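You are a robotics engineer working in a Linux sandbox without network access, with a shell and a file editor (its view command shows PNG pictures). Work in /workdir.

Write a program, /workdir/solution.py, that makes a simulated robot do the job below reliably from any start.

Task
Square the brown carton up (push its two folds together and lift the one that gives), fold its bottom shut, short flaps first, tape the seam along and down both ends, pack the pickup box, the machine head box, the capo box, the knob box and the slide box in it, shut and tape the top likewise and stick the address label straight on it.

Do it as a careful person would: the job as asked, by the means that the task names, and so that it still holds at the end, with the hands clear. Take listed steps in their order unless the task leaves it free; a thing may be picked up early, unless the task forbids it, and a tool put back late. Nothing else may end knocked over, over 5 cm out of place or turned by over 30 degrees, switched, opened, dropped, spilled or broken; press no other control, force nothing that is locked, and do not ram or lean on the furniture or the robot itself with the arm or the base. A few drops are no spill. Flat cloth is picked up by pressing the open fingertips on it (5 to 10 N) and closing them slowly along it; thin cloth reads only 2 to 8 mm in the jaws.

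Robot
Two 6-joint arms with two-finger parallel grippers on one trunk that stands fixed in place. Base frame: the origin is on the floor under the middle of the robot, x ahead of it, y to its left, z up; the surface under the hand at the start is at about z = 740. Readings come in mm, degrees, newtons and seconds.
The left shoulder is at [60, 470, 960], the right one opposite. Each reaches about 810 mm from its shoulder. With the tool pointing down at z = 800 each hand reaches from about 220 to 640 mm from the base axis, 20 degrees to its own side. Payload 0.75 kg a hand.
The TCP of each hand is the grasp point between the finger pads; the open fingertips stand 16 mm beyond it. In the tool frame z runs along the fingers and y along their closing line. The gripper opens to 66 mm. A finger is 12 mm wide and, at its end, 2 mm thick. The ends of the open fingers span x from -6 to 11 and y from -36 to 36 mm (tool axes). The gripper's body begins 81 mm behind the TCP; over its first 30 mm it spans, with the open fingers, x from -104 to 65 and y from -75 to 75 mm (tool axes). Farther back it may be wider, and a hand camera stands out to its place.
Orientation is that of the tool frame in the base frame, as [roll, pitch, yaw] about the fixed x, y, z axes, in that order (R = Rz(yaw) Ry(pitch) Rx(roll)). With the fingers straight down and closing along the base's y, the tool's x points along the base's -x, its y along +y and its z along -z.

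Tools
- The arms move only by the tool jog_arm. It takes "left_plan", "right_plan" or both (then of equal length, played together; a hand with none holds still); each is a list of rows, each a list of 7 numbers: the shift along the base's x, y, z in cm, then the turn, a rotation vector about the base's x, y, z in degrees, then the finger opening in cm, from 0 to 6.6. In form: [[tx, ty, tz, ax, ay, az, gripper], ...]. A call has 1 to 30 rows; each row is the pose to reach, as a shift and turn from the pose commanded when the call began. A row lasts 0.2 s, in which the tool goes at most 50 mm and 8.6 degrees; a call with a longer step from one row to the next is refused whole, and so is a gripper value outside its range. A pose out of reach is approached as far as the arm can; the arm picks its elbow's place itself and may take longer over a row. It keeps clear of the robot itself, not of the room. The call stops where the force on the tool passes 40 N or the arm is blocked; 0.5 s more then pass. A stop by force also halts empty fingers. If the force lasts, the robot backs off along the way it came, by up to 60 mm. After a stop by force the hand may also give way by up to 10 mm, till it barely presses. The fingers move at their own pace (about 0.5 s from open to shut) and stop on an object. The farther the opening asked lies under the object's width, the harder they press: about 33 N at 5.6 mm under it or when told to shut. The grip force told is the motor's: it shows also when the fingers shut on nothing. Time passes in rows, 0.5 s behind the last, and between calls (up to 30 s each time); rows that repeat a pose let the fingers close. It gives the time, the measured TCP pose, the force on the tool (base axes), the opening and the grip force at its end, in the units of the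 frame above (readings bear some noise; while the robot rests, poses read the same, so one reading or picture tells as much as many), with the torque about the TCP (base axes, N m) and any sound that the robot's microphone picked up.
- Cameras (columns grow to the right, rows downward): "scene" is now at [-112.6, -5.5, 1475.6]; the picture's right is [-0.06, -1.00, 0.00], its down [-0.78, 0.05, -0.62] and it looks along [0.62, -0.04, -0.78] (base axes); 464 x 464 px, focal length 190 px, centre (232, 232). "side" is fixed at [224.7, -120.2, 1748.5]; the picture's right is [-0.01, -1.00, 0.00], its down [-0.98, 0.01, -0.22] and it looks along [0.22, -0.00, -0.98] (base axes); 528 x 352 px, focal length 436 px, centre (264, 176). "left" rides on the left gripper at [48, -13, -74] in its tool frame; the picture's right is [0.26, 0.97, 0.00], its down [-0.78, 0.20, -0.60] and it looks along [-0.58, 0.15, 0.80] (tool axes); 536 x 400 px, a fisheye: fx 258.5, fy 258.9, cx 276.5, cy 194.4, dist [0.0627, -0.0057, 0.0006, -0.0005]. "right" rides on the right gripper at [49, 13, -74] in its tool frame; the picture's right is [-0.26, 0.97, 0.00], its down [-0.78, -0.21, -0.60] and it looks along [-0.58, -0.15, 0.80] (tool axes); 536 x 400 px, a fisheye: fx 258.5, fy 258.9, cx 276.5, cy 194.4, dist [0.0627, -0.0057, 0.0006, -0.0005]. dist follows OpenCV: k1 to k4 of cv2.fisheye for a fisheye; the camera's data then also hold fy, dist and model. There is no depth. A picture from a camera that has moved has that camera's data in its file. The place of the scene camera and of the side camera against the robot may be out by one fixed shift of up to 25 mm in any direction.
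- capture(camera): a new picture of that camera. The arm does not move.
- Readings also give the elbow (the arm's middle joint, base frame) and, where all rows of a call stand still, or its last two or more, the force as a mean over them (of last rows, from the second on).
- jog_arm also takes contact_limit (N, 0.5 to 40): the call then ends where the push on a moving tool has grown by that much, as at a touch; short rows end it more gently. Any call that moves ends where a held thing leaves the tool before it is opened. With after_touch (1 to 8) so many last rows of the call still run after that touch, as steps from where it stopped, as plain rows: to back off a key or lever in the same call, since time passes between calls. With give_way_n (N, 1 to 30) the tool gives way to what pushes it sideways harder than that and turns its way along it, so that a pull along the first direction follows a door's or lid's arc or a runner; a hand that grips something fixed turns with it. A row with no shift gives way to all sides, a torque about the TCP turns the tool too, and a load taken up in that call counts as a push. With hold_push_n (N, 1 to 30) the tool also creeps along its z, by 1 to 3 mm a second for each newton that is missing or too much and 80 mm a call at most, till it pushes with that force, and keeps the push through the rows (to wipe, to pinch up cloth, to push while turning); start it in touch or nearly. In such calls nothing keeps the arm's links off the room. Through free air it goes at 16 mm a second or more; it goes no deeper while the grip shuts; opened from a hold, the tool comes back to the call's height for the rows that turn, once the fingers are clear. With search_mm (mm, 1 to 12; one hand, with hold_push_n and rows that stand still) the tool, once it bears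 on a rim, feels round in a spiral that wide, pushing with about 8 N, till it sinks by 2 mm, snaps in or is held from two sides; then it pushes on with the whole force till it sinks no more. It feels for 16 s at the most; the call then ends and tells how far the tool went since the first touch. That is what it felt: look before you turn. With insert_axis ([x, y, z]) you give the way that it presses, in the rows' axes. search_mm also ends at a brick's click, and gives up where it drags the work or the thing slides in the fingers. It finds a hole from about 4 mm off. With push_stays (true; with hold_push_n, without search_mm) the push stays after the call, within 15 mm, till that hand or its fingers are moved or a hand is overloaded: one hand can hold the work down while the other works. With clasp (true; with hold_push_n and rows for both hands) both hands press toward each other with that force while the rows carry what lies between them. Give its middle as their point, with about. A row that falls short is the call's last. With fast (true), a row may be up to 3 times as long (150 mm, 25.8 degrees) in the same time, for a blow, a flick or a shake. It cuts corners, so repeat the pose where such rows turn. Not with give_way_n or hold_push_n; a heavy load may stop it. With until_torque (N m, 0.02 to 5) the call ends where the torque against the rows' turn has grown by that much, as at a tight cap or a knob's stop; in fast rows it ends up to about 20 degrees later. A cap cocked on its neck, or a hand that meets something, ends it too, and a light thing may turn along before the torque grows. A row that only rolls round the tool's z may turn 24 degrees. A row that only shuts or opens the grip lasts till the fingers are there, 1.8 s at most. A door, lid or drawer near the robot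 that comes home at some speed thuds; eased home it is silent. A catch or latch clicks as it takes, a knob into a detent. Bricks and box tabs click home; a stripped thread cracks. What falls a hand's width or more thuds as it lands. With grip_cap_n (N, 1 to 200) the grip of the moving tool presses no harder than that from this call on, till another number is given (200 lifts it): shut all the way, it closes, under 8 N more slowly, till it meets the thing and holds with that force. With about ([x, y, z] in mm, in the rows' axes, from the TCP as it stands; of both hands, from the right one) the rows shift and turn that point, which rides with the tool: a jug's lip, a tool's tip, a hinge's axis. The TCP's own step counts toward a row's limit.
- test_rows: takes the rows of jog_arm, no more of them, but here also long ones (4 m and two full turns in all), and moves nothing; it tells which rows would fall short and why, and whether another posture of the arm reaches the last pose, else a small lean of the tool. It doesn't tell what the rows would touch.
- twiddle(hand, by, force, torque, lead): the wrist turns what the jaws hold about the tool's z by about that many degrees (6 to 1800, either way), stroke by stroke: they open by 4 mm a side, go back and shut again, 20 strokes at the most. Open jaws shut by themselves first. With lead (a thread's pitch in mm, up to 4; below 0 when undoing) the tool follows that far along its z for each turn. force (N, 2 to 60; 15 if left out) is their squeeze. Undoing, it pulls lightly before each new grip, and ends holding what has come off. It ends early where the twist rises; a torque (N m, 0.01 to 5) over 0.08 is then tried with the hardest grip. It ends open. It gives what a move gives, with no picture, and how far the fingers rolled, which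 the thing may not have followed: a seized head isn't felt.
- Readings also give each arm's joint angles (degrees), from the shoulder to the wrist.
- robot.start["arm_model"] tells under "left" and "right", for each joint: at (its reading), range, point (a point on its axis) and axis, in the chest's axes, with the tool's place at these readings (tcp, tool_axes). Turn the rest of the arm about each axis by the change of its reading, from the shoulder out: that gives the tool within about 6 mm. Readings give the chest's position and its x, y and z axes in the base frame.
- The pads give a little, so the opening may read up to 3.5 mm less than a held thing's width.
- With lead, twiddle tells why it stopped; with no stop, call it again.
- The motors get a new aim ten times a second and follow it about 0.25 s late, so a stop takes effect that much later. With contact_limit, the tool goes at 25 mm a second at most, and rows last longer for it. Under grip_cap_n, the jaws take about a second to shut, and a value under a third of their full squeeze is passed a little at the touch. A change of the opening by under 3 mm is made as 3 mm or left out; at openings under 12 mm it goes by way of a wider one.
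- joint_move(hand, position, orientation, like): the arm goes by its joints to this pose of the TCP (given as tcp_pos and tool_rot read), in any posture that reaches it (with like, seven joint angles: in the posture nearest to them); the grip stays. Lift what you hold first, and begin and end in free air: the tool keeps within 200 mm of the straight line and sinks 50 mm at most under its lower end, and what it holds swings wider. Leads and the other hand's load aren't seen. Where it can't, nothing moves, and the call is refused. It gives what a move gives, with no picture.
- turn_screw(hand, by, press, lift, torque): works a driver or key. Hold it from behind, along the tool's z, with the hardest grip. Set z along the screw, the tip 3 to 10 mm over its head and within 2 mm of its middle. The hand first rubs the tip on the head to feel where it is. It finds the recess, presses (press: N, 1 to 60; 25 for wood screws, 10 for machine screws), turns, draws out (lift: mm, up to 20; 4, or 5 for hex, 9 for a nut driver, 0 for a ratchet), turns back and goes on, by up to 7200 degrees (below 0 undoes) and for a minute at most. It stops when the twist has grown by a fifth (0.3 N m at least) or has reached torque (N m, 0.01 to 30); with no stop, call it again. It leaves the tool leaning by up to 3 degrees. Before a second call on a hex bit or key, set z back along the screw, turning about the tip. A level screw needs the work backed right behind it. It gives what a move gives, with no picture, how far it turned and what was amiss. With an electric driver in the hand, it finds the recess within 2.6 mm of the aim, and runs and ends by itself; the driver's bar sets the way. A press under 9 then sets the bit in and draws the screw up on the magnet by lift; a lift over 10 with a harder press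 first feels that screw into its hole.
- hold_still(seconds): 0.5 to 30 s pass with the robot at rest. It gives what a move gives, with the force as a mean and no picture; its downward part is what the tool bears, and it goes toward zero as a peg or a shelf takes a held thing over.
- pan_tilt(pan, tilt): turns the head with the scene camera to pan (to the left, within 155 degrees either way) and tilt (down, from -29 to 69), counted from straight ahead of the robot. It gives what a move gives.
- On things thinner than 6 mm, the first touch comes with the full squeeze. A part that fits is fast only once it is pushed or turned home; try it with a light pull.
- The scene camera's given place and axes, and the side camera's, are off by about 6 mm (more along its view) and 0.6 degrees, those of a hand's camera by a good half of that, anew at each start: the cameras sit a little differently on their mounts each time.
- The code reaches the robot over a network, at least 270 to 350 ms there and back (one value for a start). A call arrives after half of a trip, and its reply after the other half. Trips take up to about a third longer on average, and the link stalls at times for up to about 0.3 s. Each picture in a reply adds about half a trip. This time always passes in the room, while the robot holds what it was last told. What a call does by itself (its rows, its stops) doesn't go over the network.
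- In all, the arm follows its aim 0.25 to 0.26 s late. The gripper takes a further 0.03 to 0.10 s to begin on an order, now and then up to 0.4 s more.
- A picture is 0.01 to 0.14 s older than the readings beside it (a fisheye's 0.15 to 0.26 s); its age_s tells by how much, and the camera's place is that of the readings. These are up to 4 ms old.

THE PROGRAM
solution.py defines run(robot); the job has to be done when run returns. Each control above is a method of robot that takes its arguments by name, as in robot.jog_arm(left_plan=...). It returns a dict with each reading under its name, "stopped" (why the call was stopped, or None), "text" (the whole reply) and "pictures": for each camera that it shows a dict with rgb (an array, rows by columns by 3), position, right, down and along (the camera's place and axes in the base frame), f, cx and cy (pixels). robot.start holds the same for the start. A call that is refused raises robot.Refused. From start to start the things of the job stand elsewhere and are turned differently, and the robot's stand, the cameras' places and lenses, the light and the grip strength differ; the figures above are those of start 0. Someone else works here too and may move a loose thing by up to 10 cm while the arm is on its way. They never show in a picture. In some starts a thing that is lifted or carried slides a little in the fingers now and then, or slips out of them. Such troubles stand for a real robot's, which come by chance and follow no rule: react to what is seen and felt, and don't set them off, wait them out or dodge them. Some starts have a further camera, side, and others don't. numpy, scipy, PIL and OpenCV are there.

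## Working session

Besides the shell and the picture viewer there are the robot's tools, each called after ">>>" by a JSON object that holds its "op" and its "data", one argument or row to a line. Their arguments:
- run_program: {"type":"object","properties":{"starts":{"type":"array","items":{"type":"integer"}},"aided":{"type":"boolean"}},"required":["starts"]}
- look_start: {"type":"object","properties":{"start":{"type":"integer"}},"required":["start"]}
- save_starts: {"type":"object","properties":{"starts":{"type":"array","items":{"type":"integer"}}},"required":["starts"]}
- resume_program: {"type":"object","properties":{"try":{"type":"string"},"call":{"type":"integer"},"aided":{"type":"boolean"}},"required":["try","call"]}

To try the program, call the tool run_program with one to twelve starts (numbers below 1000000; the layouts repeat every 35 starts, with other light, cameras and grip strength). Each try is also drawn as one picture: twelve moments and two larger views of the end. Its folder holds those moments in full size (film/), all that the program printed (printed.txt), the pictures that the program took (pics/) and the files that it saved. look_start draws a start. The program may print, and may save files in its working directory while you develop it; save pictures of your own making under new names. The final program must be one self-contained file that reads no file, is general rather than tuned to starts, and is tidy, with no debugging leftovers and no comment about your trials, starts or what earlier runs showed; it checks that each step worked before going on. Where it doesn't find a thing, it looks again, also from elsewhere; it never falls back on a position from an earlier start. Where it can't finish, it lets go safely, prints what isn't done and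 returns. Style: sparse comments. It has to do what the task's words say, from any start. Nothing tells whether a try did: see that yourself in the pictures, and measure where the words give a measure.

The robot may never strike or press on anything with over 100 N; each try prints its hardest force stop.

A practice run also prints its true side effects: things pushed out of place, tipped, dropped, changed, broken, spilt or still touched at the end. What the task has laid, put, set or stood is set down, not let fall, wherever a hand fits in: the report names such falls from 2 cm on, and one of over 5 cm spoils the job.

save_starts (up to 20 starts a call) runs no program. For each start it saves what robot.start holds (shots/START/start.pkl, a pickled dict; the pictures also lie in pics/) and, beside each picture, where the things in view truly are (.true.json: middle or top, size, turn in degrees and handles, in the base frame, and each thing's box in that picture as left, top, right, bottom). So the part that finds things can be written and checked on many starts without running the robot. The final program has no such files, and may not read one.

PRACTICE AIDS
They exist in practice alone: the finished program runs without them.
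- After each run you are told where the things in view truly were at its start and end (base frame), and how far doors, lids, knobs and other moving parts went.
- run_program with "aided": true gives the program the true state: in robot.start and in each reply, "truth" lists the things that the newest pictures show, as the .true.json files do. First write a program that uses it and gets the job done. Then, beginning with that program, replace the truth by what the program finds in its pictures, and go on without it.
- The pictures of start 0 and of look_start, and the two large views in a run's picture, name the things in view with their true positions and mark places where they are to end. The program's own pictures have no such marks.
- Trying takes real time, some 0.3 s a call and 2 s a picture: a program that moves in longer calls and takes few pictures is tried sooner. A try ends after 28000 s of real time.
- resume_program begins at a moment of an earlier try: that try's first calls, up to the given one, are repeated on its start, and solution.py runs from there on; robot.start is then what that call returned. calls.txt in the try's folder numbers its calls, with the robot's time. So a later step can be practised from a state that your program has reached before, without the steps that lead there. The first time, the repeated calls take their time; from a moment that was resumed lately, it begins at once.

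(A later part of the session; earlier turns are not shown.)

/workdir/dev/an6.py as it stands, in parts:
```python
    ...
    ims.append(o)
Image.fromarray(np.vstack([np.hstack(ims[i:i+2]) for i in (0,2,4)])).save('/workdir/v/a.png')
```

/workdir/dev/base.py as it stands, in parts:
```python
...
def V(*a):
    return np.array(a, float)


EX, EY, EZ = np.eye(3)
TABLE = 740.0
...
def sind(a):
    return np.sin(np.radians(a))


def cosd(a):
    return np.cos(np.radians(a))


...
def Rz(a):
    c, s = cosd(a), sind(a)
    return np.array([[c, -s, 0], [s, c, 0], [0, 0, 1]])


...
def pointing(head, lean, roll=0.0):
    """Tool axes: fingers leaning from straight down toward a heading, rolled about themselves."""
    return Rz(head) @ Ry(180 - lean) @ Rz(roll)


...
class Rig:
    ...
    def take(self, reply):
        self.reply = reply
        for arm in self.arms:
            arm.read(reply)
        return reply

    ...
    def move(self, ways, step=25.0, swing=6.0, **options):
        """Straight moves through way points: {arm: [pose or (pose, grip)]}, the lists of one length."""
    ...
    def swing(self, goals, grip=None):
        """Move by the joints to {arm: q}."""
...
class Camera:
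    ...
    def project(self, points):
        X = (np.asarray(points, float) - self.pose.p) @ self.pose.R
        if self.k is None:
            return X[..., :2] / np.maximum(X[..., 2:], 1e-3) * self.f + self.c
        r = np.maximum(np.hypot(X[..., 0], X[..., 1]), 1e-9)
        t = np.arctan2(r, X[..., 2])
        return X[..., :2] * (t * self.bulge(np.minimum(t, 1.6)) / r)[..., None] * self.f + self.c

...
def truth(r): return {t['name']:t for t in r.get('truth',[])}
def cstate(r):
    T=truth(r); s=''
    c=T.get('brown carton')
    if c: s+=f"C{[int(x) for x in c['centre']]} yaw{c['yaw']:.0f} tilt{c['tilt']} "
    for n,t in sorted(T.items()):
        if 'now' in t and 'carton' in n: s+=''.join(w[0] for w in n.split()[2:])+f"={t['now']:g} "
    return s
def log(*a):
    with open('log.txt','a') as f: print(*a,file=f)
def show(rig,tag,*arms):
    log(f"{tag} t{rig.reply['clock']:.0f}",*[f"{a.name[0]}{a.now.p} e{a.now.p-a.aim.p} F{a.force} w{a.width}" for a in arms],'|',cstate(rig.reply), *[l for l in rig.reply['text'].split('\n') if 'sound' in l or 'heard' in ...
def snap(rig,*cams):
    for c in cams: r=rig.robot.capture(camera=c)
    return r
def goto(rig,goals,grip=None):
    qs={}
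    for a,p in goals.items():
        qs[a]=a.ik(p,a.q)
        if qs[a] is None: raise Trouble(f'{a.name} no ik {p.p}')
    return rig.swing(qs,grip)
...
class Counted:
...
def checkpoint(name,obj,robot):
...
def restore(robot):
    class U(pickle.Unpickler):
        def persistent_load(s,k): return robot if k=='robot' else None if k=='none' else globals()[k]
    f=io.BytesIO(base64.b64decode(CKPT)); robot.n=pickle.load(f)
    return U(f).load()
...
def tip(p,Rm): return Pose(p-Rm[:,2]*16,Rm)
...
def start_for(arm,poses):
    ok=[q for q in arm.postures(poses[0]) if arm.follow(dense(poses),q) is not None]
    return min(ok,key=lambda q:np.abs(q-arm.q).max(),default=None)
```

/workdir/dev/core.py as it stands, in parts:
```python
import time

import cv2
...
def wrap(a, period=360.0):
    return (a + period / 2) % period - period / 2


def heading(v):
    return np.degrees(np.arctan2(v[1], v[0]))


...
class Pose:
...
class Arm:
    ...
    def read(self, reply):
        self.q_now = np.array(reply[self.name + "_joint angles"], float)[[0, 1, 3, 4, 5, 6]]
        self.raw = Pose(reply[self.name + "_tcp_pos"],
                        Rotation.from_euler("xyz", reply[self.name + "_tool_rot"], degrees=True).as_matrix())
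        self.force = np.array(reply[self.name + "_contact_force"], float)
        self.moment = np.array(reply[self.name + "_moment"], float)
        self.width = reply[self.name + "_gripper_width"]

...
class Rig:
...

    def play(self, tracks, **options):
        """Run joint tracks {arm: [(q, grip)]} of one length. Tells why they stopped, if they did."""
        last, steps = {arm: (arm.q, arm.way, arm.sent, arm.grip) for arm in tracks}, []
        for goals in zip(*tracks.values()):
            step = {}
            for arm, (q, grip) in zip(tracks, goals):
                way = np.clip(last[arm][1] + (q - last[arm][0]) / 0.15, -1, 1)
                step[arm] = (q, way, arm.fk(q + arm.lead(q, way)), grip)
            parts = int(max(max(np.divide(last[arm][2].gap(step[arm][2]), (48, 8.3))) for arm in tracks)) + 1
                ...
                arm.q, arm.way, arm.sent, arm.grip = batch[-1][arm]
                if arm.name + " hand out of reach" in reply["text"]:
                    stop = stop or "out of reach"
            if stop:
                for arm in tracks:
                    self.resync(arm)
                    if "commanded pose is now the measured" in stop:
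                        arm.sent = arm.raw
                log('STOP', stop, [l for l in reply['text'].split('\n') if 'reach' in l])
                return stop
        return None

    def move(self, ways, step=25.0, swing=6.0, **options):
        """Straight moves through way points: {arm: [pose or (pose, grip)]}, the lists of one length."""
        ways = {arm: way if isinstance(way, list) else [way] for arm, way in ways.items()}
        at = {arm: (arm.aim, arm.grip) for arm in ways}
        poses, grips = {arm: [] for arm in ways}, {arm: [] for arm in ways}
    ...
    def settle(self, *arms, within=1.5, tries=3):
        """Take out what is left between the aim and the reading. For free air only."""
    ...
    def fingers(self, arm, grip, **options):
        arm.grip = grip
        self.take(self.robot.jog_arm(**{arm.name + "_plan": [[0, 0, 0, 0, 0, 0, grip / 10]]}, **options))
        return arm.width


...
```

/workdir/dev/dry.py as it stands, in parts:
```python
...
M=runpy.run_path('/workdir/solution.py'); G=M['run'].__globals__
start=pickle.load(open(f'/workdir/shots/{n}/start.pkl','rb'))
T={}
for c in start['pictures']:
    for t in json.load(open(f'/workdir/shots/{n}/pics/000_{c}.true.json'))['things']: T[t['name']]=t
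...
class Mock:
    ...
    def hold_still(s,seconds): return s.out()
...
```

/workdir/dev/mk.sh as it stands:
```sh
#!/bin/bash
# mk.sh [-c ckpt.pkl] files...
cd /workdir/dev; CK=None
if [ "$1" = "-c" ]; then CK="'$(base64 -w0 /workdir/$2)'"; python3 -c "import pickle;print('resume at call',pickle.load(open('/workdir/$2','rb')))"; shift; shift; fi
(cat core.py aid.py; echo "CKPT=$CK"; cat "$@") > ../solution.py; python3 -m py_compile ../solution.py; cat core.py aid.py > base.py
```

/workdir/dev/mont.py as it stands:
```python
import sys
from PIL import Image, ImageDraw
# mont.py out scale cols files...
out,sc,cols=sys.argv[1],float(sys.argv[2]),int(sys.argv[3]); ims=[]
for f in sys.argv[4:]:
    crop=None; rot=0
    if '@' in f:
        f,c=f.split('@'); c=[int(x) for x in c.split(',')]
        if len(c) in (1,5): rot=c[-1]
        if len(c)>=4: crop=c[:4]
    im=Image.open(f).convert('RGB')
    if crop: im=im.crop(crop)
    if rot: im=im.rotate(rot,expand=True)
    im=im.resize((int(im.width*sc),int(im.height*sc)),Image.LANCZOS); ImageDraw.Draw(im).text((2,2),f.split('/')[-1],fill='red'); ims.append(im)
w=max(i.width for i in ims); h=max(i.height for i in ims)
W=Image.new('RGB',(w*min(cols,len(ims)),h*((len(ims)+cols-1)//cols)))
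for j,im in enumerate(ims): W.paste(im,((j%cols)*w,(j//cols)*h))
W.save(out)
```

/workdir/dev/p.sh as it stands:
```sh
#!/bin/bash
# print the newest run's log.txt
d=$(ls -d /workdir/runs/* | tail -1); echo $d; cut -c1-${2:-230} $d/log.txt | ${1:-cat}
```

>>> {"op": "resume_program", "data": {
  "try": "runs/012_start20",
  "call": 69,
  "aided": true
}}

```text
start 20: the program crashed; ended at 164 s after 10 calls; force stops 0; side effects: pc carton right is still touched; pc carton back is still touched; picture: runs/021_start20/film.png
truly, at the start (base frame, mm): brown carton middle [449.0, -114.0, 742.0], turned -72.0 degrees; pickup box middle [465.0, 287.0, 759.0], turned 102.0 degrees; brown carton inside top [407.0, -128.0, 823.0], turned -72.0 degrees; machine head box middle [428.0, 164.0, 756.0], turned 68.0 degrees; capo box middle [327.0, 122.0, 753.0], turned 124.0 degrees; knob box middle [588.0, 58.0, 754.0], turned -26.0 degrees; slide box middle [621.0, -58.0, 756.0], turned -55.0 degrees; address label middle [580.0, 274.0, 815.0], turned -99.0 degrees; brown carton left bottom flap middle [353.0, -104.0, 748.0], turned to 0.0 degrees (shut 90.0, open 0.0); brown carton front bottom flap middle [362.0, -143.0, 742.0], turned to 0.0 degrees (shut 90.0, open 0.0); brown carton left wall middle [436.0, -76.0, 748.0], turned to 2.0 degrees (shut 90.0, open 0.0); brown carton back bottom flap middle [413.0, -295.0, 751.0], turned to 0.0 degrees (shut 90.0, open 0.0); brown carton back wall middle [499.0, -266.0, 751.0], turned to 178.0 degrees (shut 90.0, open 0.0); brown carton left top flap middle [519.0, -49.0, 748.0], turned to 0.0 degrees (shut 90.0, open 0.0); brown carton front top flap middle [536.0, -86.0, 742.0], turned to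 0.0 degrees (shut 90.0, open 0.0); brown carton back top flap middle [586.0, -237.0, 751.0], turned to 0.0 degrees (shut 90.0, open 0.0)
truly, at the end (base frame, mm): brown carton middle [450.0, -77.0, 742.0], turned -70.0 degrees; pickup box middle [465.0, 287.0, 759.0], turned 102.0 degrees; machine head box middle [428.0, 164.0, 756.0], turned 68.0 degrees; capo box middle [327.0, 122.0, 753.0], turned 124.0 degrees; knob box middle [588.0, 58.0, 754.0], turned -26.0 degrees; address label middle [580.0, 274.0, 815.0], turned -99.0 degrees; brown carton right wall middle [491.0, -189.0, 824.0], turned to 91.5 degrees (shut 90.0, open 0.0); brown carton right top flap middle [573.0, -159.0, 824.0], turned to -0.0 degrees (shut 90.0, open 0.0); brown carton right bottom flap middle [409.0, -220.0, 824.0], turned to -0.7 degrees (shut 90.0, open 0.0); brown carton back wall middle [448.0, -73.0, 905.0], turned to 88.5 degrees (shut 90.0, open 0.0); brown carton back top flap middle [534.0, -41.0, 905.0], turned to 0.0 degrees (shut 90.0, open 0.0); brown carton back bottom flap middle [362.0, -104.0, 905.0], turned to 0.0 degrees (shut 90.0, open 0.0); brown carton front top flap middle [535.0, -45.0, 742.0], turned to 0.1 degrees (shut 90.0, open 0.0); brown carton front bottom flap middle [364.0, -108.0, 742.0], turned to 0.3 degrees (shut 90.0, open 0.0); brown carton left wall middle [407.0, 40.0, 824.0], turned to 91.5 degrees (shut 90.0, open 0.0); brown carton left top flap middle [489.0, 70.0, 824.0], turned to 0.0 degrees (shut 90.0, open 0.0)
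truly, parts that move: brown carton left bottom flap turns from 90 (shut) to 0 (open) degrees: 0 at the start, 0 to 0 on the way, 0 at the end; brown carton front bottom flap turns from 90 (shut) to 0 (open) degrees: 0 at the start, 0 to 0.3 on the way, 0.3 at the end; brown carton left wall turns from 90 (shut) to 0 (open) degrees: 2 at the start, 2 to 91.5 on the way, 91.5 at the end; brown carton back bottom flap turns from 90 (shut) to 0 (open) degrees: 0 at the start, 0 to 0 on the way, 0 at the end; brown carton back wall turns from 90 (shut) to 0 (open) degrees: 178 at the start, 88.5 to 178 on the way, 88.5 at the end; brown carton left top flap turns from 90 (shut) to 0 (open) degrees: 0 at the start, 0 to 0 on the way, 0 at the end; brown carton front top flap turns from 90 (shut) to 0 (open) degrees: 0 at the start, 0 to 0.1 on the way, 0.1 at the end; brown carton back top flap turns from 90 (shut) to 0 (open) degrees: 0 at the start, 0 to 0 on the way, 0 at the end
Traceback (most recent call last):
  File "solution.py", line 459, in run
    yaw,u,v,A,B,th0=geo(rig)
                    ~~~^^^^^
  File "solution.py", line 444, in geo
    return yaw,u,Rz(yaw)@EY,c0-120*u,c0+120*u,T['brown carton left wall']['now']
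                                              ~^^^^^^^^^^^^^^^^^^^^^^^^^^
KeyError: 'brown carton left wall'
```

```bash
cd /workdir; dev/p.sh
```

```text
/workdir/runs/021_start20
rest t143 | C[449, -75, 742] yaw-70 tilt0 fbf=0.3 ftf=0.1 lbf=0 ltf=0 lw=37.8 rbf=-0.8 rtf=-0 rw=37.8 
cradle t147 l[395.1  48.3 758.2] e[-0.6  0.  -5.6] F[0.5 1.2 1.9] w0.0 r[ 532.  -309.1  840.7] e[-2.4  0.5 -3.1] F[ 1.5 -0.2  0.5] w45.0 | C[449, -75, 742] yaw-70 tilt0 bbf=0 bw=142.2 lbf=0 ltf=0 lw=37.8 rbf=-0.8 rtf=-0 rw=37.8 
th50 t150 r[ 524.2 -280.2  865.3] e[ 0.6 -0.1  1.7] F[ 6.3 -1.3 -1.9] w45.1 | C[448, -74, 742] yaw-70 tilt0 btf=0 bw=135.9 lbf=0 ltf=0 lw=44.1 rbf=-0.8 rtf=-0 rw=44.1 
th60 t151 r[ 517.2 -259.8  879.2] e[ 1.5 -1.6  1.4] F[ 6.8 -1.  -2.3] w45.1 | C[449, -75, 742] yaw-70 tilt0 btf=0 bw=124.7 lbf=0 ltf=0 lw=55.3 rbf=-0.8 rtf=-0 rw=55.3 
th70 t153 r[ 508.2 -235.8  889.4] e[ 1.3 -1.9  1.5] F[ 6.  -0.5 -1.5] w45.1 | C[449, -76, 742] yaw-70 tilt0 btf=0 bw=112.2 lbf=0 ltf=0 lw=67.8 rbf=-0.8 rtf=-0 rw=67.8 
th80 t156 r[ 500.8 -211.9  899.2] e[ 3.1 -3.2  6.5] F[ 6.6 -1.7  1.9] w45.2 | C[449, -76, 742] yaw-70 tilt0 btf=0 bw=100.9 lbf=0 ltf=0 lw=79.1 rbf=-0.7 rtf=-0 rw=79.1 
th90 t157 r[ 491.6 -184.4  903.6] e[ 3.5 -2.  11. ] F[ 4.9 -1.6  4.4] w45.6 | C[450, -77, 742] yaw-70 tilt0 btf=0 bw=88.6 lbf=0 ltf=0 lw=91.4 rbf=-0.7 rtf=-0 rw=91.4 
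left off t164 r[ 491.2 -183.7  903.7] e[ 3.1 -1.3 11.1] F[ 2.8 -1.2  2.5] w45.5 | C[450, -77, 742] yaw-70 tilt0 bbf=0 btf=0 bw=88.5 fbf=0.3 ftf=0.1 rbf=-0.7 rtf=-0 rw=91.5 
CHECKPOINT b 79
```

```bash
cd /workdir/dev; cat > cart.py <<'E'
def wall(rig):
    T=truth(rig.reply)
    for n in ('left','right'):
        if f'brown carton {n} wall' in T: return T[f'brown carton {n} wall']['now']
    return 180-T['brown carton back wall']['now']
def geo(rig):
    T=truth(rig.reply); c=T['brown carton']; yaw=c['yaw']; u=Rz(yaw)@EX; c0=V(*c['centre']); c0[2]=TABLE+3.3
    return yaw,u,Rz(yaw)@EY,c0-120*u,c0+120*u,wall(rig)
E
cat > e9.py <<'E'
def run(robot):
    robot=Counted(robot); rig=restore(robot); L,R=rig.arms
    def corner(th,deep,lean=None):
        C=B+163*(cosd(th)*u+sind(th)*EZ); lean=min(55,90-th*0.5) if lean is None else lean
        Rm=pointing(yaw+180,lean,90); return tip(C+Rm[:,2]*deep,Rm)
    now=90
    for top in (120,140,160):
        yaw,u,v,A,B,th0=geo(rig)
        deep=lambda th: 22/np.tan(np.radians(th/2))+8
        rig.move({R:[corner(th,deep(th))-0 if 0 else corner(th,deep(th))+(-EZ*6) for th in np.arange(now,top+1,10)]},step=6); show(rig,f'top{top}',R)
        rig.move({R:[corner(th,deep(th)-10) for th in np.arange(top,top-61,-10)]},step=8); show(rig,f'  back',R)
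        rig.move({R:corner(top-65,-30)}); show(rig,f'  off')
        rig.take(robot.hold_still(seconds=10)); show(rig,f'  wait')
        now=round(geo(rig)[5]/10)*10
        checkpoint(f't{top}',rig,robot)
E
./mk.sh -c runs/021_start20/ck_b.pkl cart.py e9.py; python3 dry.py
```

```text
resume at call 79
dry ok, clock 215
```

>>> {"op": "resume_program", "data": {
  "try": "runs/021_start20",
  "call": 79,
  "aided": true
}}

```text
start 20: the program crashed; ended at 220 s after 10 calls; force stops 0; side effects: pc capo on the floor; picture: runs/022_start20/film.png
truly, at the start (base frame, mm): brown carton middle [449.0, -114.0, 742.0], turned -72.0 degrees; pickup box middle [465.0, 287.0, 759.0], turned 102.0 degrees; brown carton inside top [407.0, -128.0, 823.0], turned -72.0 degrees; machine head box middle [428.0, 164.0, 756.0], turned 68.0 degrees; capo box middle [327.0, 122.0, 753.0], turned 124.0 degrees; knob box middle [588.0, 58.0, 754.0], turned -26.0 degrees; slide box middle [621.0, -58.0, 756.0], turned -55.0 degrees; address label middle [580.0, 274.0, 815.0], turned -99.0 degrees; brown carton left bottom flap middle [353.0, -104.0, 748.0], turned to 0.0 degrees (shut 90.0, open 0.0); brown carton front bottom flap middle [362.0, -143.0, 742.0], turned to 0.0 degrees (shut 90.0, open 0.0); brown carton left wall middle [436.0, -76.0, 748.0], turned to 2.0 degrees (shut 90.0, open 0.0); brown carton back bottom flap middle [413.0, -295.0, 751.0], turned to 0.0 degrees (shut 90.0, open 0.0); brown carton back wall middle [499.0, -266.0, 751.0], turned to 178.0 degrees (shut 90.0, open 0.0); brown carton left top flap middle [519.0, -49.0, 748.0], turned to 0.0 degrees (shut 90.0, open 0.0); brown carton front top flap middle [536.0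, -86.0, 742.0], turned to 0.0 degrees (shut 90.0, open 0.0); brown carton back top flap middle [586.0, -237.0, 751.0], turned to 0.0 degrees (shut 90.0, open 0.0)
truly, at the end (base frame, mm): brown carton middle [339.0, 188.0, 742.0], turned -67.0 degrees; pickup box middle [470.0, 295.0, 759.0], turned 106.0 degrees; brown carton inside top [298.0, 170.0, 823.0], turned -67.0 degrees; machine head box middle [368.0, 362.0, 756.0], turned 23.0 degrees; capo box middle [202.0, 411.0, 13.0], turned -15.0 degrees; knob box middle [588.0, 58.0, 754.0], turned -26.0 degrees; slide box middle [621.0, -58.0, 756.0], turned -55.0 degrees; address label middle [580.0, 274.0, 815.0], turned -99.0 degrees; brown carton left top flap middle [395.0, 279.0, 798.0], turned to 1.2 degrees (shut 90.0, open 0.0); brown carton left wall middle [314.0, 245.0, 799.0], turned to 42.3 degrees (shut 90.0, open 0.0); brown carton left bottom flap middle [234.0, 211.0, 799.0], turned to 0.0 degrees (shut 90.0, open 0.0); brown carton right wall middle [410.0, 22.0, 796.0], turned to 42.3 degrees (shut 90.0, open 0.0); brown carton front top flap middle [423.0, 224.0, 742.0], turned to 0.1 degrees (shut 90.0, open 0.0); brown carton right bottom flap middle [330.0, -12.0, 796.0], turned to -0.7 degrees (shut 90.0, open 0.0); brown carton back top flap middle [470.0, 116.0, 853.0], turned to 0.0 degrees (shut 90.0, open 0.0); brown carton right top flap middle [491.0, 57.0, 796.0], turned to -0.0 degrees (shut 90.0, open 0.0)
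truly, parts that move: brown carton left bottom flap turns from 90 (shut) to 0 (open) degrees: 0 at the start, 0 to 0 on the way, 0 at the end; brown carton front bottom flap turns from 90 (shut) to 0 (open) degrees: 0 at the start, 0 to 0.3 on the way, 0.3 at the end; brown carton left wall turns from 90 (shut) to 0 (open) degrees: 2 at the start, 2 to 106.4 on the way, 42.3 at the end; brown carton back bottom flap turns from 90 (shut) to 0 (open) degrees: 0 at the start, 0 to 0 on the way, 0 at the end; brown carton back wall turns from 90 (shut) to 0 (open) degrees: 178 at the start, 73.6 to 178 on the way, 137.7 at the end; brown carton left top flap turns from 90 (shut) to 0 (open) degrees: 0 at the start, 0 to 1.2 on the way, 1.2 at the end; brown carton front top flap turns from 90 (shut) to 0 (open) degrees: 0 at the start, 0 to 0.1 on the way, 0.1 at the end; brown carton back top flap turns from 90 (shut) to 0 (open) degrees: 0 at the start, 0 to 0 on the way, 0 at the end
Traceback (most recent call last):
  File "solution.py", line 459, in run
    rig.move({R:[corner(th,deep(th))-0 if 0 else corner(th,deep(th))+(-EZ*6) for th in np.arange(now,top+1,10)]},step=6); show(rig,f'top{top}',R)
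    ~~~~~~~~^^^^^^^^^^^^^^^^^^^^^^^^^^^^^^^^^^^^^^^^^^^^^^^^^^^^^^^^^^^^^^^^^^^^^^^^^^^^^^^^^^^^^^^^^^^^^^^^^^^^^^^^^^^^
  File "solution.py", line 284, in move
    raise Trouble(f"the {arm.name} arm can't reach {np.round(poses[arm][-1].p)}")
<run_path>.Trouble: the right arm can't reach [326. 218. 797.]
```

```bash
cd /workdir; dev/p.sh
```

```text
/workdir/runs/022_start20
STOP stopped in row 8 (right hand): the held thing left the tool; the commanded pose is now the measured one []
top120 t167 r[ 479.5 -148.   900.8] e[-0.1 -0.1 -0.2] F[-0.2 -0.5  0.9] w44.7 | C[450, -76, 742] yaw-70 tilt0 bbf=0 btf=0 bw=73.6 fbf=0.3 ftf=0.1 lw=106.4 rbf=-0.7 rtf=-0 rw=106.4 
  back t174 r[ 515.9 -250.4  884.6] e[ 2.6  0.5 11.7] F[-6.4  0.5  0.8] w44.1 | C[429, -21, 742] yaw-70 tilt0 bbf=0 btf=0 bw=132.2 fbf=0.3 ftf=0.1 rbf=-0.7 rtf=-0 rw=47.8 
  off t175 | C[429, -21, 742] yaw-70 tilt0 bbf=0 btf=0 bw=132.2 ftf=0.1 rbf=-0.7 rtf=-0 rw=47.8 
  wait t186 | C[429, -21, 742] yaw-70 tilt0 bbf=0 btf=0 bw=132.2 ftf=0.1 rbf=-0.7 rtf=-0 rw=47.8 
CHECKPOINT t120 83
top140 t202 r[431.9 -16.2 856.2] e[ 4.5  0.2 14.2] F[-5.6 -6.1  1.1] w46.5 | C[338, 191, 743] yaw-67 tilt1 bbf=0 btf=0 bw=142.6 ftf=0.1 ltf=1.2 lw=37.4 rbf=-0.7 rtf=-0 rw=37.4 
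  back t208 r[ 478.9 -152.7  909.5] e[ 1.3  1.8 11. ] F[-1.5  0.3  0.3] w44.1 | C[339, 188, 742] yaw-67 tilt0 bbf=0 btf=0 bw=137.7 lbf=0 ltf=1.2 lw=42.3 rbf=-0.7 rtf=-0 rw=42.3 
  off t209 | C[339, 188, 742] yaw-67 tilt0 btf=0 bw=137.7 ftf=0.1 lbf=0 ltf=1.2 lw=42.3 rbf=-0.7 rtf=-0 rw=42.3 
  wait t220 | C[339, 188, 742] yaw-67 tilt0 btf=0 bw=137.7 ftf=0.1 lbf=0 ltf=1.2 lw=42.3 rbf=-0.7 rtf=-0 rw=42.3 
CHECKPOINT t140 89
```

```bash
cd /workdir/dev; cat > ortho.py <<'E'
from base import *
import sys,pickle
from PIL import Image
ims=[]
for n in sys.argv[1:]:
    st=pickle.load(open(f'/workdir/shots/{n}/start.pkl','rb'))
    y,x=np.meshgrid(np.arange(900,-900,-2.4),np.arange(900,100,-2.4))
    pts=np.stack([x,y,np.full_like(x,745)],-1); o=None
    for k in ('scene','side'):
        c=Camera(st['pictures'][k]); m=c.project(pts).astype(np.float32)
        im=cv2.remap(np.array(c.rgb),m[...,0],m[...,1],cv2.INTER_CUBIC); ok=cv2.remap(np.ones(c.rgb.shape[:2],np.uint8),m[...,0],m[...,1],cv2.INTER_NEAREST)>0
        o=im if o is None else np.where(ok[...,None],im,o)
    o=o.copy()
    for g in range(-800,801,200): o[::4,int((900-g)/2.4)]=(255,255,255) if g else (255,0,0)
    for g in range(200,801,200): o[int((900-g)/2.4),::4]=(255,255,255)
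    cv2.putText(o,n,(5,20),0,0.7,(255,0,0),2); ims.append(o)
Image.fromarray(np.vstack([np.hstack(ims[i:i+2]) for i in range(0,len(ims),2)])).save('/workdir/v/a.png')
E
python3 ortho.py 20 26 6 30 24 2
```

```text
(no output)
```

View /workdir/v/a.png

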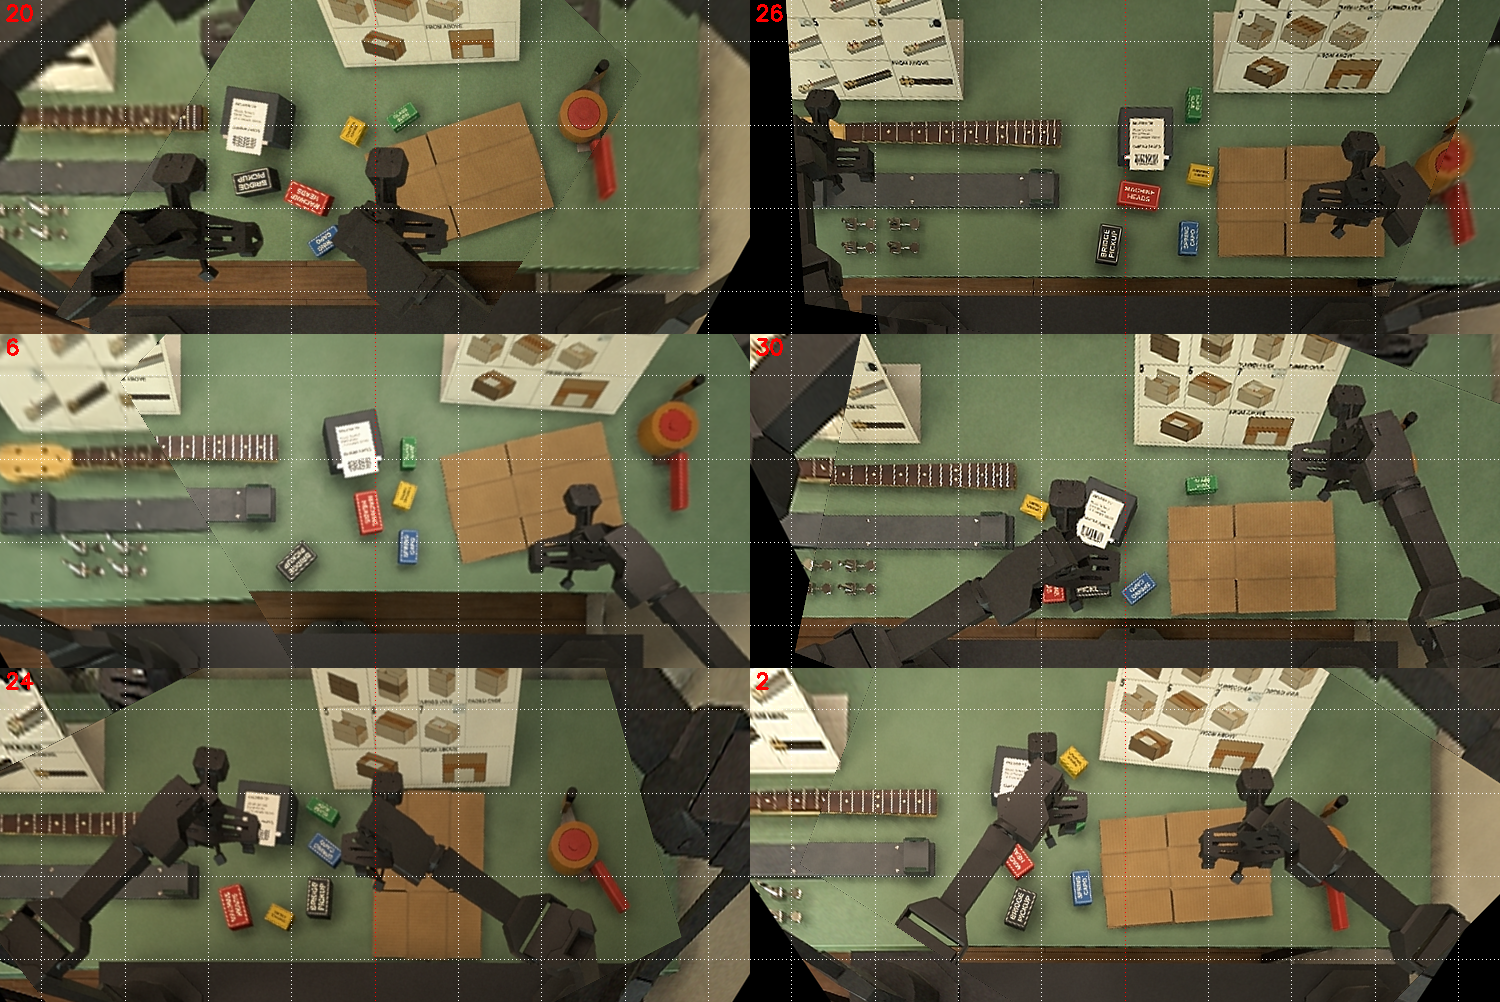

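```bash
cd /workdir/dev; python3 - <<'E'
s=open('core.py').read()
s=s.replace("import time\n","import re\nimport time\n")
s=s.replace("""                log('STOP', stop, [l for l in reply['text'].split('\\n') if 'reach' in l])
                return stop
""","""                log('STOP', stop, [l for l in reply['text'].split('\\n') if 'reach' in l])
                row = re.search(r"row (\\d+).*left the tool", stop)
                if row and not carrying:
                    rest = steps[first + int(row.group(1)):] or steps[-1:]
                    return self.play({arm: [(step[arm][0], step[arm][3]) for step in rest] for arm in tracks}, **options)
                return stop
""")
s=s.replace("def play(self, tracks, **options):","def play(self, tracks, carrying=False, **options):")
open('core.py','w').write(s)
E
cat >> cart.py <<'E'
def shift_box(rig,A,name,to,yaw_to):
    t=truth(snap(rig,'side'))[name]; c=V(*t['centre'])
    head=heading(c-A.shoulder); yaw=head+wrap(t['yaw']-head,180)
    T=Pose(c+EZ*4,pointing(yaw,10))
    goto(rig,{A:T+EZ*120},66); rig.move({A:T+EZ*40}); rig.settle(A); rig.move({A:T},step=10); rig.fingers(A,0)
    U=Pose(V(*to,c[2]+5),pointing(yaw_to,10))
    rig.move({A:[T+EZ*90,U+EZ*90,U+EZ*10]}); rig.move({A:U},step=5); rig.fingers(A,66); rig.move({A:U+EZ*120})
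E
cat > e9.py <<'E'
def run(robot):
    robot=Counted(robot); rig=restore(robot); L,R=rig.arms
    shift_box(rig,L,'capo box',(330,540),0); shift_box(rig,L,'machine head box',(350,440),0); shift_box(rig,L,'pickup box',(480,330),90) if 0 else 0
    snap(rig,'side'); rig.fingers(L,66)
    yaw,u,v,A,B,th0=geo(rig)
    checkpoint('a',rig,robot)
    Rm=pointing(yaw,20,90)
    def top(th,h): return tip(A+162*(cosd(th)*u+sind(th)*EZ)+u*50+EZ*(h+2),Rm)
    goto(rig,{L:top(th0,60)}); rig.move({L:top(th0,5)}); rig.move({L:top(th0,-6)},step=4); show(rig,'press',L)
    rig.move({R:R.aim+(EZ*50+u*50)}); rig.move({R:R.aim+(EZ*50+u*100)}); show(rig,'right off',L)
    now=90
    for mx in (130,150,165):
        rig.move({L:[top(th,-7 if th<110 else -2) for th in np.arange(now,mx+1,5)]},step=6); show(rig,f'top{mx}',L)
        if mx==150: snap(rig,'side')
        for th in np.arange(mx-15,mx-91,-15):
            rig.move({L:[top(th+7,0),top(th,0)]},step=6); show(rig,f'  back{th}')
            if wall(rig)>th+4: break
        rig.move({L:L.aim+EZ*30}); show(rig,'  off')
        checkpoint(f't{mx}',rig,robot)
        yaw,u,v,A,B,th0=geo(rig); now=th0
        rig.move({L:[top(now,30),top(now,3)]}); rig.move({L:top(now,-7)},step=4)
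E
./mk.sh -c runs/021_start20/ck_b.pkl cart.py e9.py; python3 dry.py
```

```text
resume at call 79Traceback (most recent call last):
  File "/workdir/dev/dry.py", line 47, in <module>
    m=Mock(); M['run'](m); print('dry ok, clock',round(m.last['clock']))
              ~~~~~~~~^^^
  File "/workdir/solution.py", line 479, in run
    rig.move({L:L.aim+EZ*30}); show(rig,'  off')
    ~~~~~~~~^^^^^^^^^^^^^^^^^
  File "/workdir/solution.py", line 289, in move
    raise Trouble(f"the {arm.name} arm can't reach {np.round(poses[arm][-1].p)}")
<run_path>.Trouble: the left arm can't reach [439. -45. 947.]
```

```bash
cd /workdir/dev; sed -i 's/Rm=pointing(yaw,20,90)/Rm=pointing(yaw+10,35,90)/' e9.py; ./mk.sh -c runs/021_start20/ck_b.pkl cart.py e9.py; python3 dry.py
```

```text
resume at call 79Traceback (most recent call last):
  File "/workdir/dev/dry.py", line 47, in <module>
    m=Mock(); M['run'](m); print('dry ok, clock',round(m.last['clock']))
              ~~~~~~~~^^^
  File "/workdir/solution.py", line 474, in run
    rig.move({L:[top(th,-7 if th<110 else -2) for th in np.arange(now,mx+1,5)]},step=6); show(rig,f'top{mx}',L)
    ~~~~~~~~^^^^^^^^^^^^^^^^^^^^^^^^^^^^^^^^^^^^^^^^^^^^^^^^^^^^^^^^^^^^^^^^^^^^^^^^^^^
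  File "/workdir/solution.py", line 289, in move
    raise Trouble(f"the {arm.name} arm can't reach {np.round(poses[arm][-1].p)}")
<run_path>.Trouble: the left arm can't reach [369. 141. 808.]
```

>>> {"op": "resume_program", "data": {
  "try": "runs/021_start20",
  "call": 79,
  "aided": true
}}

```text
start 20: the program crashed; ended at 247 s after 39 calls; force stops 0; side effects: pc carton back is still touched; picture: runs/023_start20/film.png
truly, at the start (base frame, mm): brown carton middle [449.0, -114.0, 742.0], turned -72.0 degrees; pickup box middle [465.0, 287.0, 759.0], turned 102.0 degrees; brown carton inside top [407.0, -128.0, 823.0], turned -72.0 degrees; machine head box middle [428.0, 164.0, 756.0], turned 68.0 degrees; capo box middle [327.0, 122.0, 753.0], turned 124.0 degrees; knob box middle [588.0, 58.0, 754.0], turned -26.0 degrees; slide box middle [621.0, -58.0, 756.0], turned -55.0 degrees; address label middle [580.0, 274.0, 815.0], turned -99.0 degrees; brown carton left bottom flap middle [353.0, -104.0, 748.0], turned to 0.0 degrees (shut 90.0, open 0.0); brown carton front bottom flap middle [362.0, -143.0, 742.0], turned to 0.0 degrees (shut 90.0, open 0.0); brown carton left wall middle [436.0, -76.0, 748.0], turned to 2.0 degrees (shut 90.0, open 0.0); brown carton back bottom flap middle [413.0, -295.0, 751.0], turned to 0.0 degrees (shut 90.0, open 0.0); brown carton back wall middle [499.0, -266.0, 751.0], turned to 178.0 degrees (shut 90.0, open 0.0); brown carton left top flap middle [519.0, -49.0, 748.0], turned to 0.0 degrees (shut 90.0, open 0.0); brown carton front top flap middle [536.0, -86.0, 742.0], turned to 0.0 degrees (shut 90.0, open 0.0); brown carton back top flap middle [586.0, -237.0, 751.0],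 turned to 0.0 degrees (shut 90.0, open 0.0)
truly, at the end (base frame, mm): pickup box middle [465.0, 287.0, 759.0], turned 102.0 degrees; brown carton inside top [367.0, 20.0, 823.0], turned -70.0 degrees; machine head box middle [345.0, 438.0, 756.0], turned 180.0 degrees; capo box middle [328.0, 534.0, 753.0], turned -179.0 degrees; knob box middle [588.0, 58.0, 754.0], turned -26.0 degrees; slide box middle [621.0, -58.0, 756.0], turned -55.0 degrees; address label middle [580.0, 274.0, 815.0], turned -99.0 degrees; brown carton back wall middle [460.0, -107.0, 799.0], turned to 160.7 degrees (shut 90.0, open 0.0); brown carton back top flap middle [546.0, -77.0, 799.0], turned to 0.0 degrees (shut 90.0, open 0.0); brown carton left wall middle [394.0, 77.0, 772.0], turned to 19.3 degrees (shut 90.0, open 0.0); brown carton back bottom flap middle [374.0, -138.0, 799.0], turned to 0.0 degrees (shut 90.0, open 0.0); brown carton right wall middle [475.0, -150.0, 768.0], turned to 19.3 degrees (shut 90.0, open 0.0); brown carton front bottom flap middle [323.0, 4.0, 742.0], turned to 0.3 degrees (shut 90.0, open 0.0); brown carton left top flap middle [476.0, 107.0, 772.0], turned to 0.0 degrees (shut 90.0, open 0.0); brown carton left bottom flap middle [312.0, 48.0, 772.0], turned to 0.0 degrees (shut 90.0, open 0.0); brown carton right top flap middle [557.0, -121.0, 768.0], turned to -0.0 degrees (shut 90.0, open 0.0)
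truly, parts that move: brown carton left bottom flap turns from 90 (shut) to 0 (open) degrees: 0 at the start, 0 to 0 on the way, 0 at the end; brown carton front bottom flap turns from 90 (shut) to 0 (open) degrees: 0 at the start, 0 to 0.3 on the way, 0.3 at the end; brown carton left wall turns from 90 (shut) to 0 (open) degrees: 2 at the start, 2 to 91.5 on the way, 19.3 at the end; brown carton back bottom flap turns from 90 (shut) to 0 (open) degrees: 0 at the start, 0 to 0 on the way, 0 at the end; brown carton back wall turns from 90 (shut) to 0 (open) degrees: 178 at the start, 88.5 to 178 on the way, 160.7 at the end; brown carton left top flap turns from 90 (shut) to 0 (open) degrees: 0 at the start, 0 to 0 on the way, 0 at the end; brown carton front top flap turns from 90 (shut) to 0 (open) degrees: 0 at the start, 0 to 0 on the way, 0 at the end; brown carton back top flap turns from 90 (shut) to 0 (open) degrees: 0 at the start, 0 to 0 on the way, 0 at the end
Traceback (most recent call last):
  File "solution.py", line 474, in run
    rig.move({L:[top(th,-7 if th<110 else -2) for th in np.arange(now,mx+1,5)]},step=6); show(rig,f'top{mx}',L)
    ~~~~~~~~^^^^^^^^^^^^^^^^^^^^^^^^^^^^^^^^^^^^^^^^^^^^^^^^^^^^^^^^^^^^^^^^^^^^^^^^^^^
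  File "solution.py", line 289, in move
    raise Trouble(f"the {arm.name} arm can't reach {np.round(poses[arm][-1].p)}")
<run_path>.Trouble: the left arm can't reach [334. 236. 836.]
```

```bash
cd /workdir; dev/p.sh | sed 's/[a-z]*f=[-0-9.]* //g'
```

```text
/workdir/runs/023_start20
CHECKPOINT a 102
press t216 l[425.7 -11.2 897.8] e[ 1.8 -3.3  3.1] F[ 0.9 -0.7  3. ] w65.8 | C[412, 27, 754] yaw-70 tilt6 bw=140.8 lw=39.2 rw=39.2 
right off t219 l[425.4 -10.3 893.9] e[ 1.5 -2.3 -0.8] F[-0.9 -1.   1.7] w66.0 | C[411, 30, 742] yaw-70 tilt0 bw=147.6 lw=32.4 rw=32.4 
top130 t228 l[362.5 163.9 881.6] e[0.7 1.4 1.1] F[ 3.6 -3.2 -0.9] w66.0 | C[411, 30, 742] yaw-70 tilt0 bw=147.6 lw=32.4 rw=32.4 
  back115 t231 | C[411, 30, 742] yaw-70 tilt0 bw=147.6 lw=32.4 rw=32.4 
  back100 t233 | C[411, 30, 742] yaw-70 tilt0 bw=147.6 lw=32.4 rw=32.4 
  back85 t236 | C[411, 30, 742] yaw-70 tilt0 bw=147.6 lw=32.4 rw=32.4 
  back70 t238 | C[411, 30, 742] yaw-70 tilt0 bw=147.6 lw=32.4 rw=32.4 
  back55 t240 | C[411, 30, 742] yaw-70 tilt0 bw=147.6 lw=32.4 rw=32.4 
  back40 t243 | C[411, 30, 742] yaw-70 tilt0 bw=149.3 lw=30.7 rw=30.7 
  off t244 | C[411, 30, 742] yaw-70 tilt0 bw=149.5 lw=30.5 rw=30.5 
CHECKPOINT t130 116
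```

```bash
cd /workdir; cat > dev/ck.py <<'E'
import sys; sys.path.insert(0,'/workdir/dev')
import base; from base import *
def load(f):
    base.CKPT=base64.b64encode(open(f,'rb').read()).decode()
    class R: start=None; Refused=None
    return restore(Counted(R()))
if __name__=='__main__':
    o=load(sys.argv[1]); rig=getattr(o,'rig',o); print(cstate(rig.reply),[(a.now.p,a.force) for a in rig.arms])
E
python3 dev/ck.py runs/023_start20/ck_a.pkl; ls runs/023_start20/film; python3 dev/mont.py v/a.png 1.6 4 $(ls runs/023_start20/film/*.png | sed -n '5,12p' | sed 's/$/@240,110,460,260/')
```

```text
C[426, -9, 743] yaw-70 tilt1 bbf=0 btf=0 bw=118.5 fbf=0.3 lw=61.5 rbf=-0.7 rtf=-0 rw=61.5  [(array([347.3, 439. , 885.1]), array([ 0.2, -0.2, -3.5])), (array([ 491.2, -184.4,  904.4]), array([ 0.7,  0.7, -1.1]))]
00_164s.png
01_173s.png
02_173s.png
03_183s.png
04_194s.png
05_204s.png
06_204s.png
07_216s.png
08_228s.png
09_243s.png
10_243s.png
11_247s.png
```

View /workdir/v/a.png

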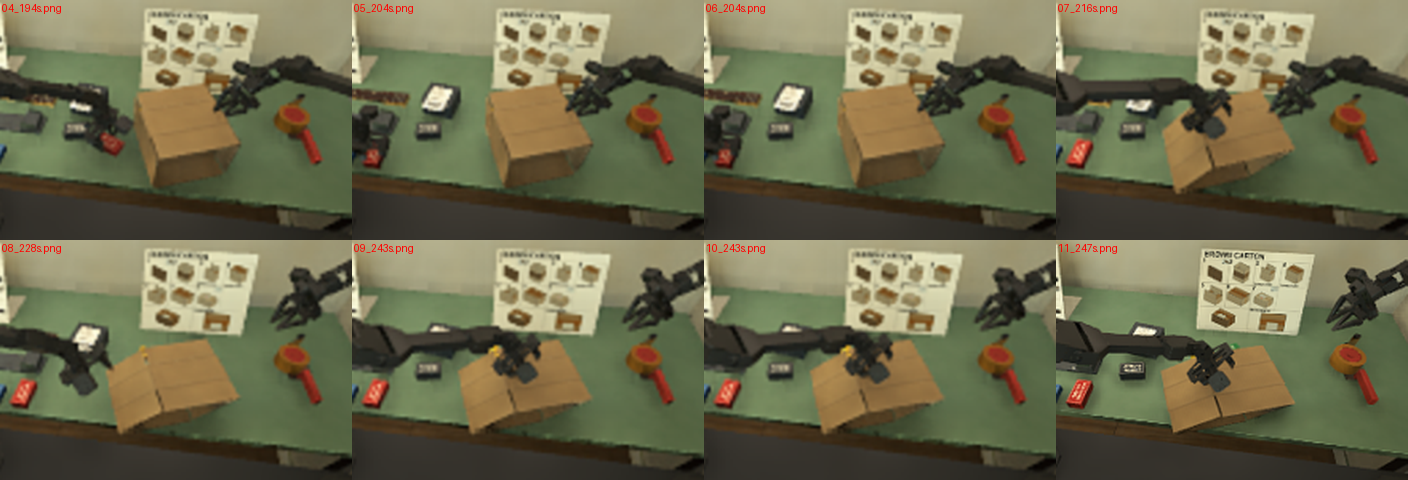

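```bash
cd /workdir/dev; cat > e9.py <<'E'
def run(robot):
    robot=Counted(robot); rig=restore(robot); L,R=rig.arms
    rig.move({R:R.aim+(-EZ*9+Rz(-70)@EX*5)},step=4); snap(rig,'side','left'); show(rig,'firm',R)
    yaw,u,v,A,B,th0=geo(rig)
    H=A-52*v+EZ*75
    RF=pointing(yaw+55,68,0)
    def fl(a,r=55,off=7): return tip(H+r*(-v*cosd(a)+u*sind(a))+off*(-u*cosd(a)-v*sind(a)),RF)
    pre=fl(-25)+(-u*30+EZ*120)
    q=start_for(L,[pre,fl(-25),fl(0),fl(45),fl(90),fl(135)]); log(q)
    rig.swing({L:q}); rig.move({L:[fl(-25)+(-u*20),fl(-15)]}); snap(rig,'left')
    now=-15
    for top in (45,90,115,135):
        rig.move({L:[fl(a) for a in np.linspace(now,top,8)]},step=8); show(rig,f'flap{top}',L,R)
        if top>=90: snap(rig,'left'); checkpoint(f'f{top}',rig,robot)
        now=max(top-85,-10)
        rig.move({L:[fl(a) for a in np.linspace(top,now,8)]},step=8); show(rig,f'  back{now}')
    snap(rig,'left','side')
    checkpoint('c',rig,robot)
    rig.move({R:R.aim+(u*12+EZ*6)},step=4); show(rig,'ease',R)
    rig.move({R:R.aim+(u*20+EZ*10)},step=4); show(rig,'ease',R)
    rig.move({R:R.aim+(u*40+EZ*20)},step=4); show(rig,'off',R); snap(rig,'left')
E
./mk.sh -c runs/021_start20/ck_b.pkl cart.py e9.py; python3 dry.py; head -3 /tmp/dry/log.txt
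```

```text
resume at call 79
dry ok, clock 210
firm t165 r[ 489.7 -187.8  883.1] e[-0.1 -0.6 -0.5] F[ 2.8 -1.2  2.5] w45.0 | C[450, -77, 742] yaw-70 tilt0 bbf=0 btf=0 bw=88.5 fbf=0.3 ftf=0.1 rbf=-0.7 rtf=-0 rw=91.5 
[ 82.4  17.  117.3  92.9 -58.8 -49.5]
flap45 t177 l[316.2 -25.  824.2] e[-0.   0.  -0.1] F[ 3.9 -1.1 -0.6] w0.0 r[ 489.7 -187.8  883.1] e[-0.1 -0.6 -0.5] F[ 2.8 -1.2  2.5] w45.0 | C[450, -77, 742] yaw-70 tilt0 bbf=0 btf=0 bw=88.5 fbf=0.3 ftf=0.1 rbf=-0.7 rtf=-0 rw=91.5 
```

>>> {"op": "resume_program", "data": {
  "try": "runs/021_start20",
  "call": 79,
  "aided": true
}}

```text
start 20: the program ran to its end; ended at 215 s after 24 calls; force stops 0; side effects: none; picture: runs/024_start20/film.png
truly, at the start (base frame, mm): brown carton middle [449.0, -114.0, 742.0], turned -72.0 degrees; pickup box middle [465.0, 287.0, 759.0], turned 102.0 degrees; brown carton inside top [407.0, -128.0, 823.0], turned -72.0 degrees; machine head box middle [428.0, 164.0, 756.0], turned 68.0 degrees; capo box middle [327.0, 122.0, 753.0], turned 124.0 degrees; knob box middle [588.0, 58.0, 754.0], turned -26.0 degrees; slide box middle [621.0, -58.0, 756.0], turned -55.0 degrees; address label middle [580.0, 274.0, 815.0], turned -99.0 degrees; brown carton left bottom flap middle [353.0, -104.0, 748.0], turned to 0.0 degrees (shut 90.0, open 0.0); brown carton front bottom flap middle [362.0, -143.0, 742.0], turned to 0.0 degrees (shut 90.0, open 0.0); brown carton left wall middle [436.0, -76.0, 748.0], turned to 2.0 degrees (shut 90.0, open 0.0); brown carton back bottom flap middle [413.0, -295.0, 751.0], turned to 0.0 degrees (shut 90.0, open 0.0); brown carton back wall middle [499.0, -266.0, 751.0], turned to 178.0 degrees (shut 90.0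, open 0.0); brown carton left top flap middle [519.0, -49.0, 748.0], turned to 0.0 degrees (shut 90.0, open 0.0); brown carton front top flap middle [536.0, -86.0, 742.0], turned to 0.0 degrees (shut 90.0, open 0.0); brown carton back top flap middle [586.0, -237.0, 751.0], turned to 0.0 degrees (shut 90.0, open 0.0)
truly, at the end (base frame, mm): brown carton middle [460.0, -78.0, 742.0], turned -76.0 degrees; pickup box middle [465.0, 287.0, 759.0], turned 102.0 degrees; brown carton inside top [418.0, -88.0, 825.0], turned -76.0 degrees; machine head box middle [428.0, 164.0, 756.0], turned 68.0 degrees; capo box middle [327.0, 122.0, 753.0], turned 124.0 degrees; knob box middle [599.0, 59.0, 754.0], turned -21.0 degrees; address label middle [580.0, 274.0, 815.0], turned -99.0 degrees; brown carton left bottom flap middle [371.0, -13.0, 823.0], turned to 51.6 degrees (shut 90.0, open 0.0); brown carton front bottom flap middle [372.0, -100.0, 742.0], turned to -1.8 degrees (shut 90.0, open 0.0); brown carton right wall middle [492.0, -202.0, 824.0], turned to 85.6 degrees (shut 90.0, open 0.0); brown carton left wall middle [434.0, 35.0, 824.0], turned to 85.6 degrees (shut 90.0, open 0.0); brown carton back bottom flap middle [377.0, -111.0, 908.0], turned to -1.0 degrees (shut 90.0, open 0.0); brown carton right top flap middle [577.0, -181.0, 823.0], turned to -0.0 degrees (shut 90.0, open 0.0); brown carton right bottom flap middle [407.0, -223.0, 825.0], turned to -0.7 degrees (shut 90.0, open 0.0); brown carton back wall middle [465.0, -89.0, 906.0], turned to 94.4 degrees (shut 90.0, open 0.0); brown carton back top flap middle [554.0, -67.0, 904.0], turned to 0.0 degrees (shut 90.0, open 0.0)
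truly, parts that move: brown carton left bottom flap turns from 90 (shut) to 0 (open) degrees: 0 at the start, 0 to 95.7 on the way, 51.6 at the end; brown carton front bottom flap turns from 90 (shut) to 0 (open) degrees: 0 at the start, -1.8 to 0.3 on the way, -1.8 at the end; brown carton left wall turns from 90 (shut) to 0 (open) degrees: 2 at the start, 2 to 92.2 on the way, 85.6 at the end; brown carton back bottom flap turns from 90 (shut) to 0 (open) degrees: 0 at the start, -1 to 0 on the way, -1 at the end; brown carton back wall turns from 90 (shut) to 0 (open) degrees: 178 at the start, 87.8 to 178 on the way, 94.4 at the end; brown carton left top flap turns from 90 (shut) to 0 (open) degrees: 0 at the start, 0 to 0 on the way, 0 at the end; brown carton front top flap turns from 90 (shut) to 0 (open) degrees: 0 at the start, 0 to 0 on the way, 0 at the end; brown carton back top flap turns from 90 (shut) to 0 (open) degrees: 0 at the start, 0 to 0 on the way, 0 at the end
```

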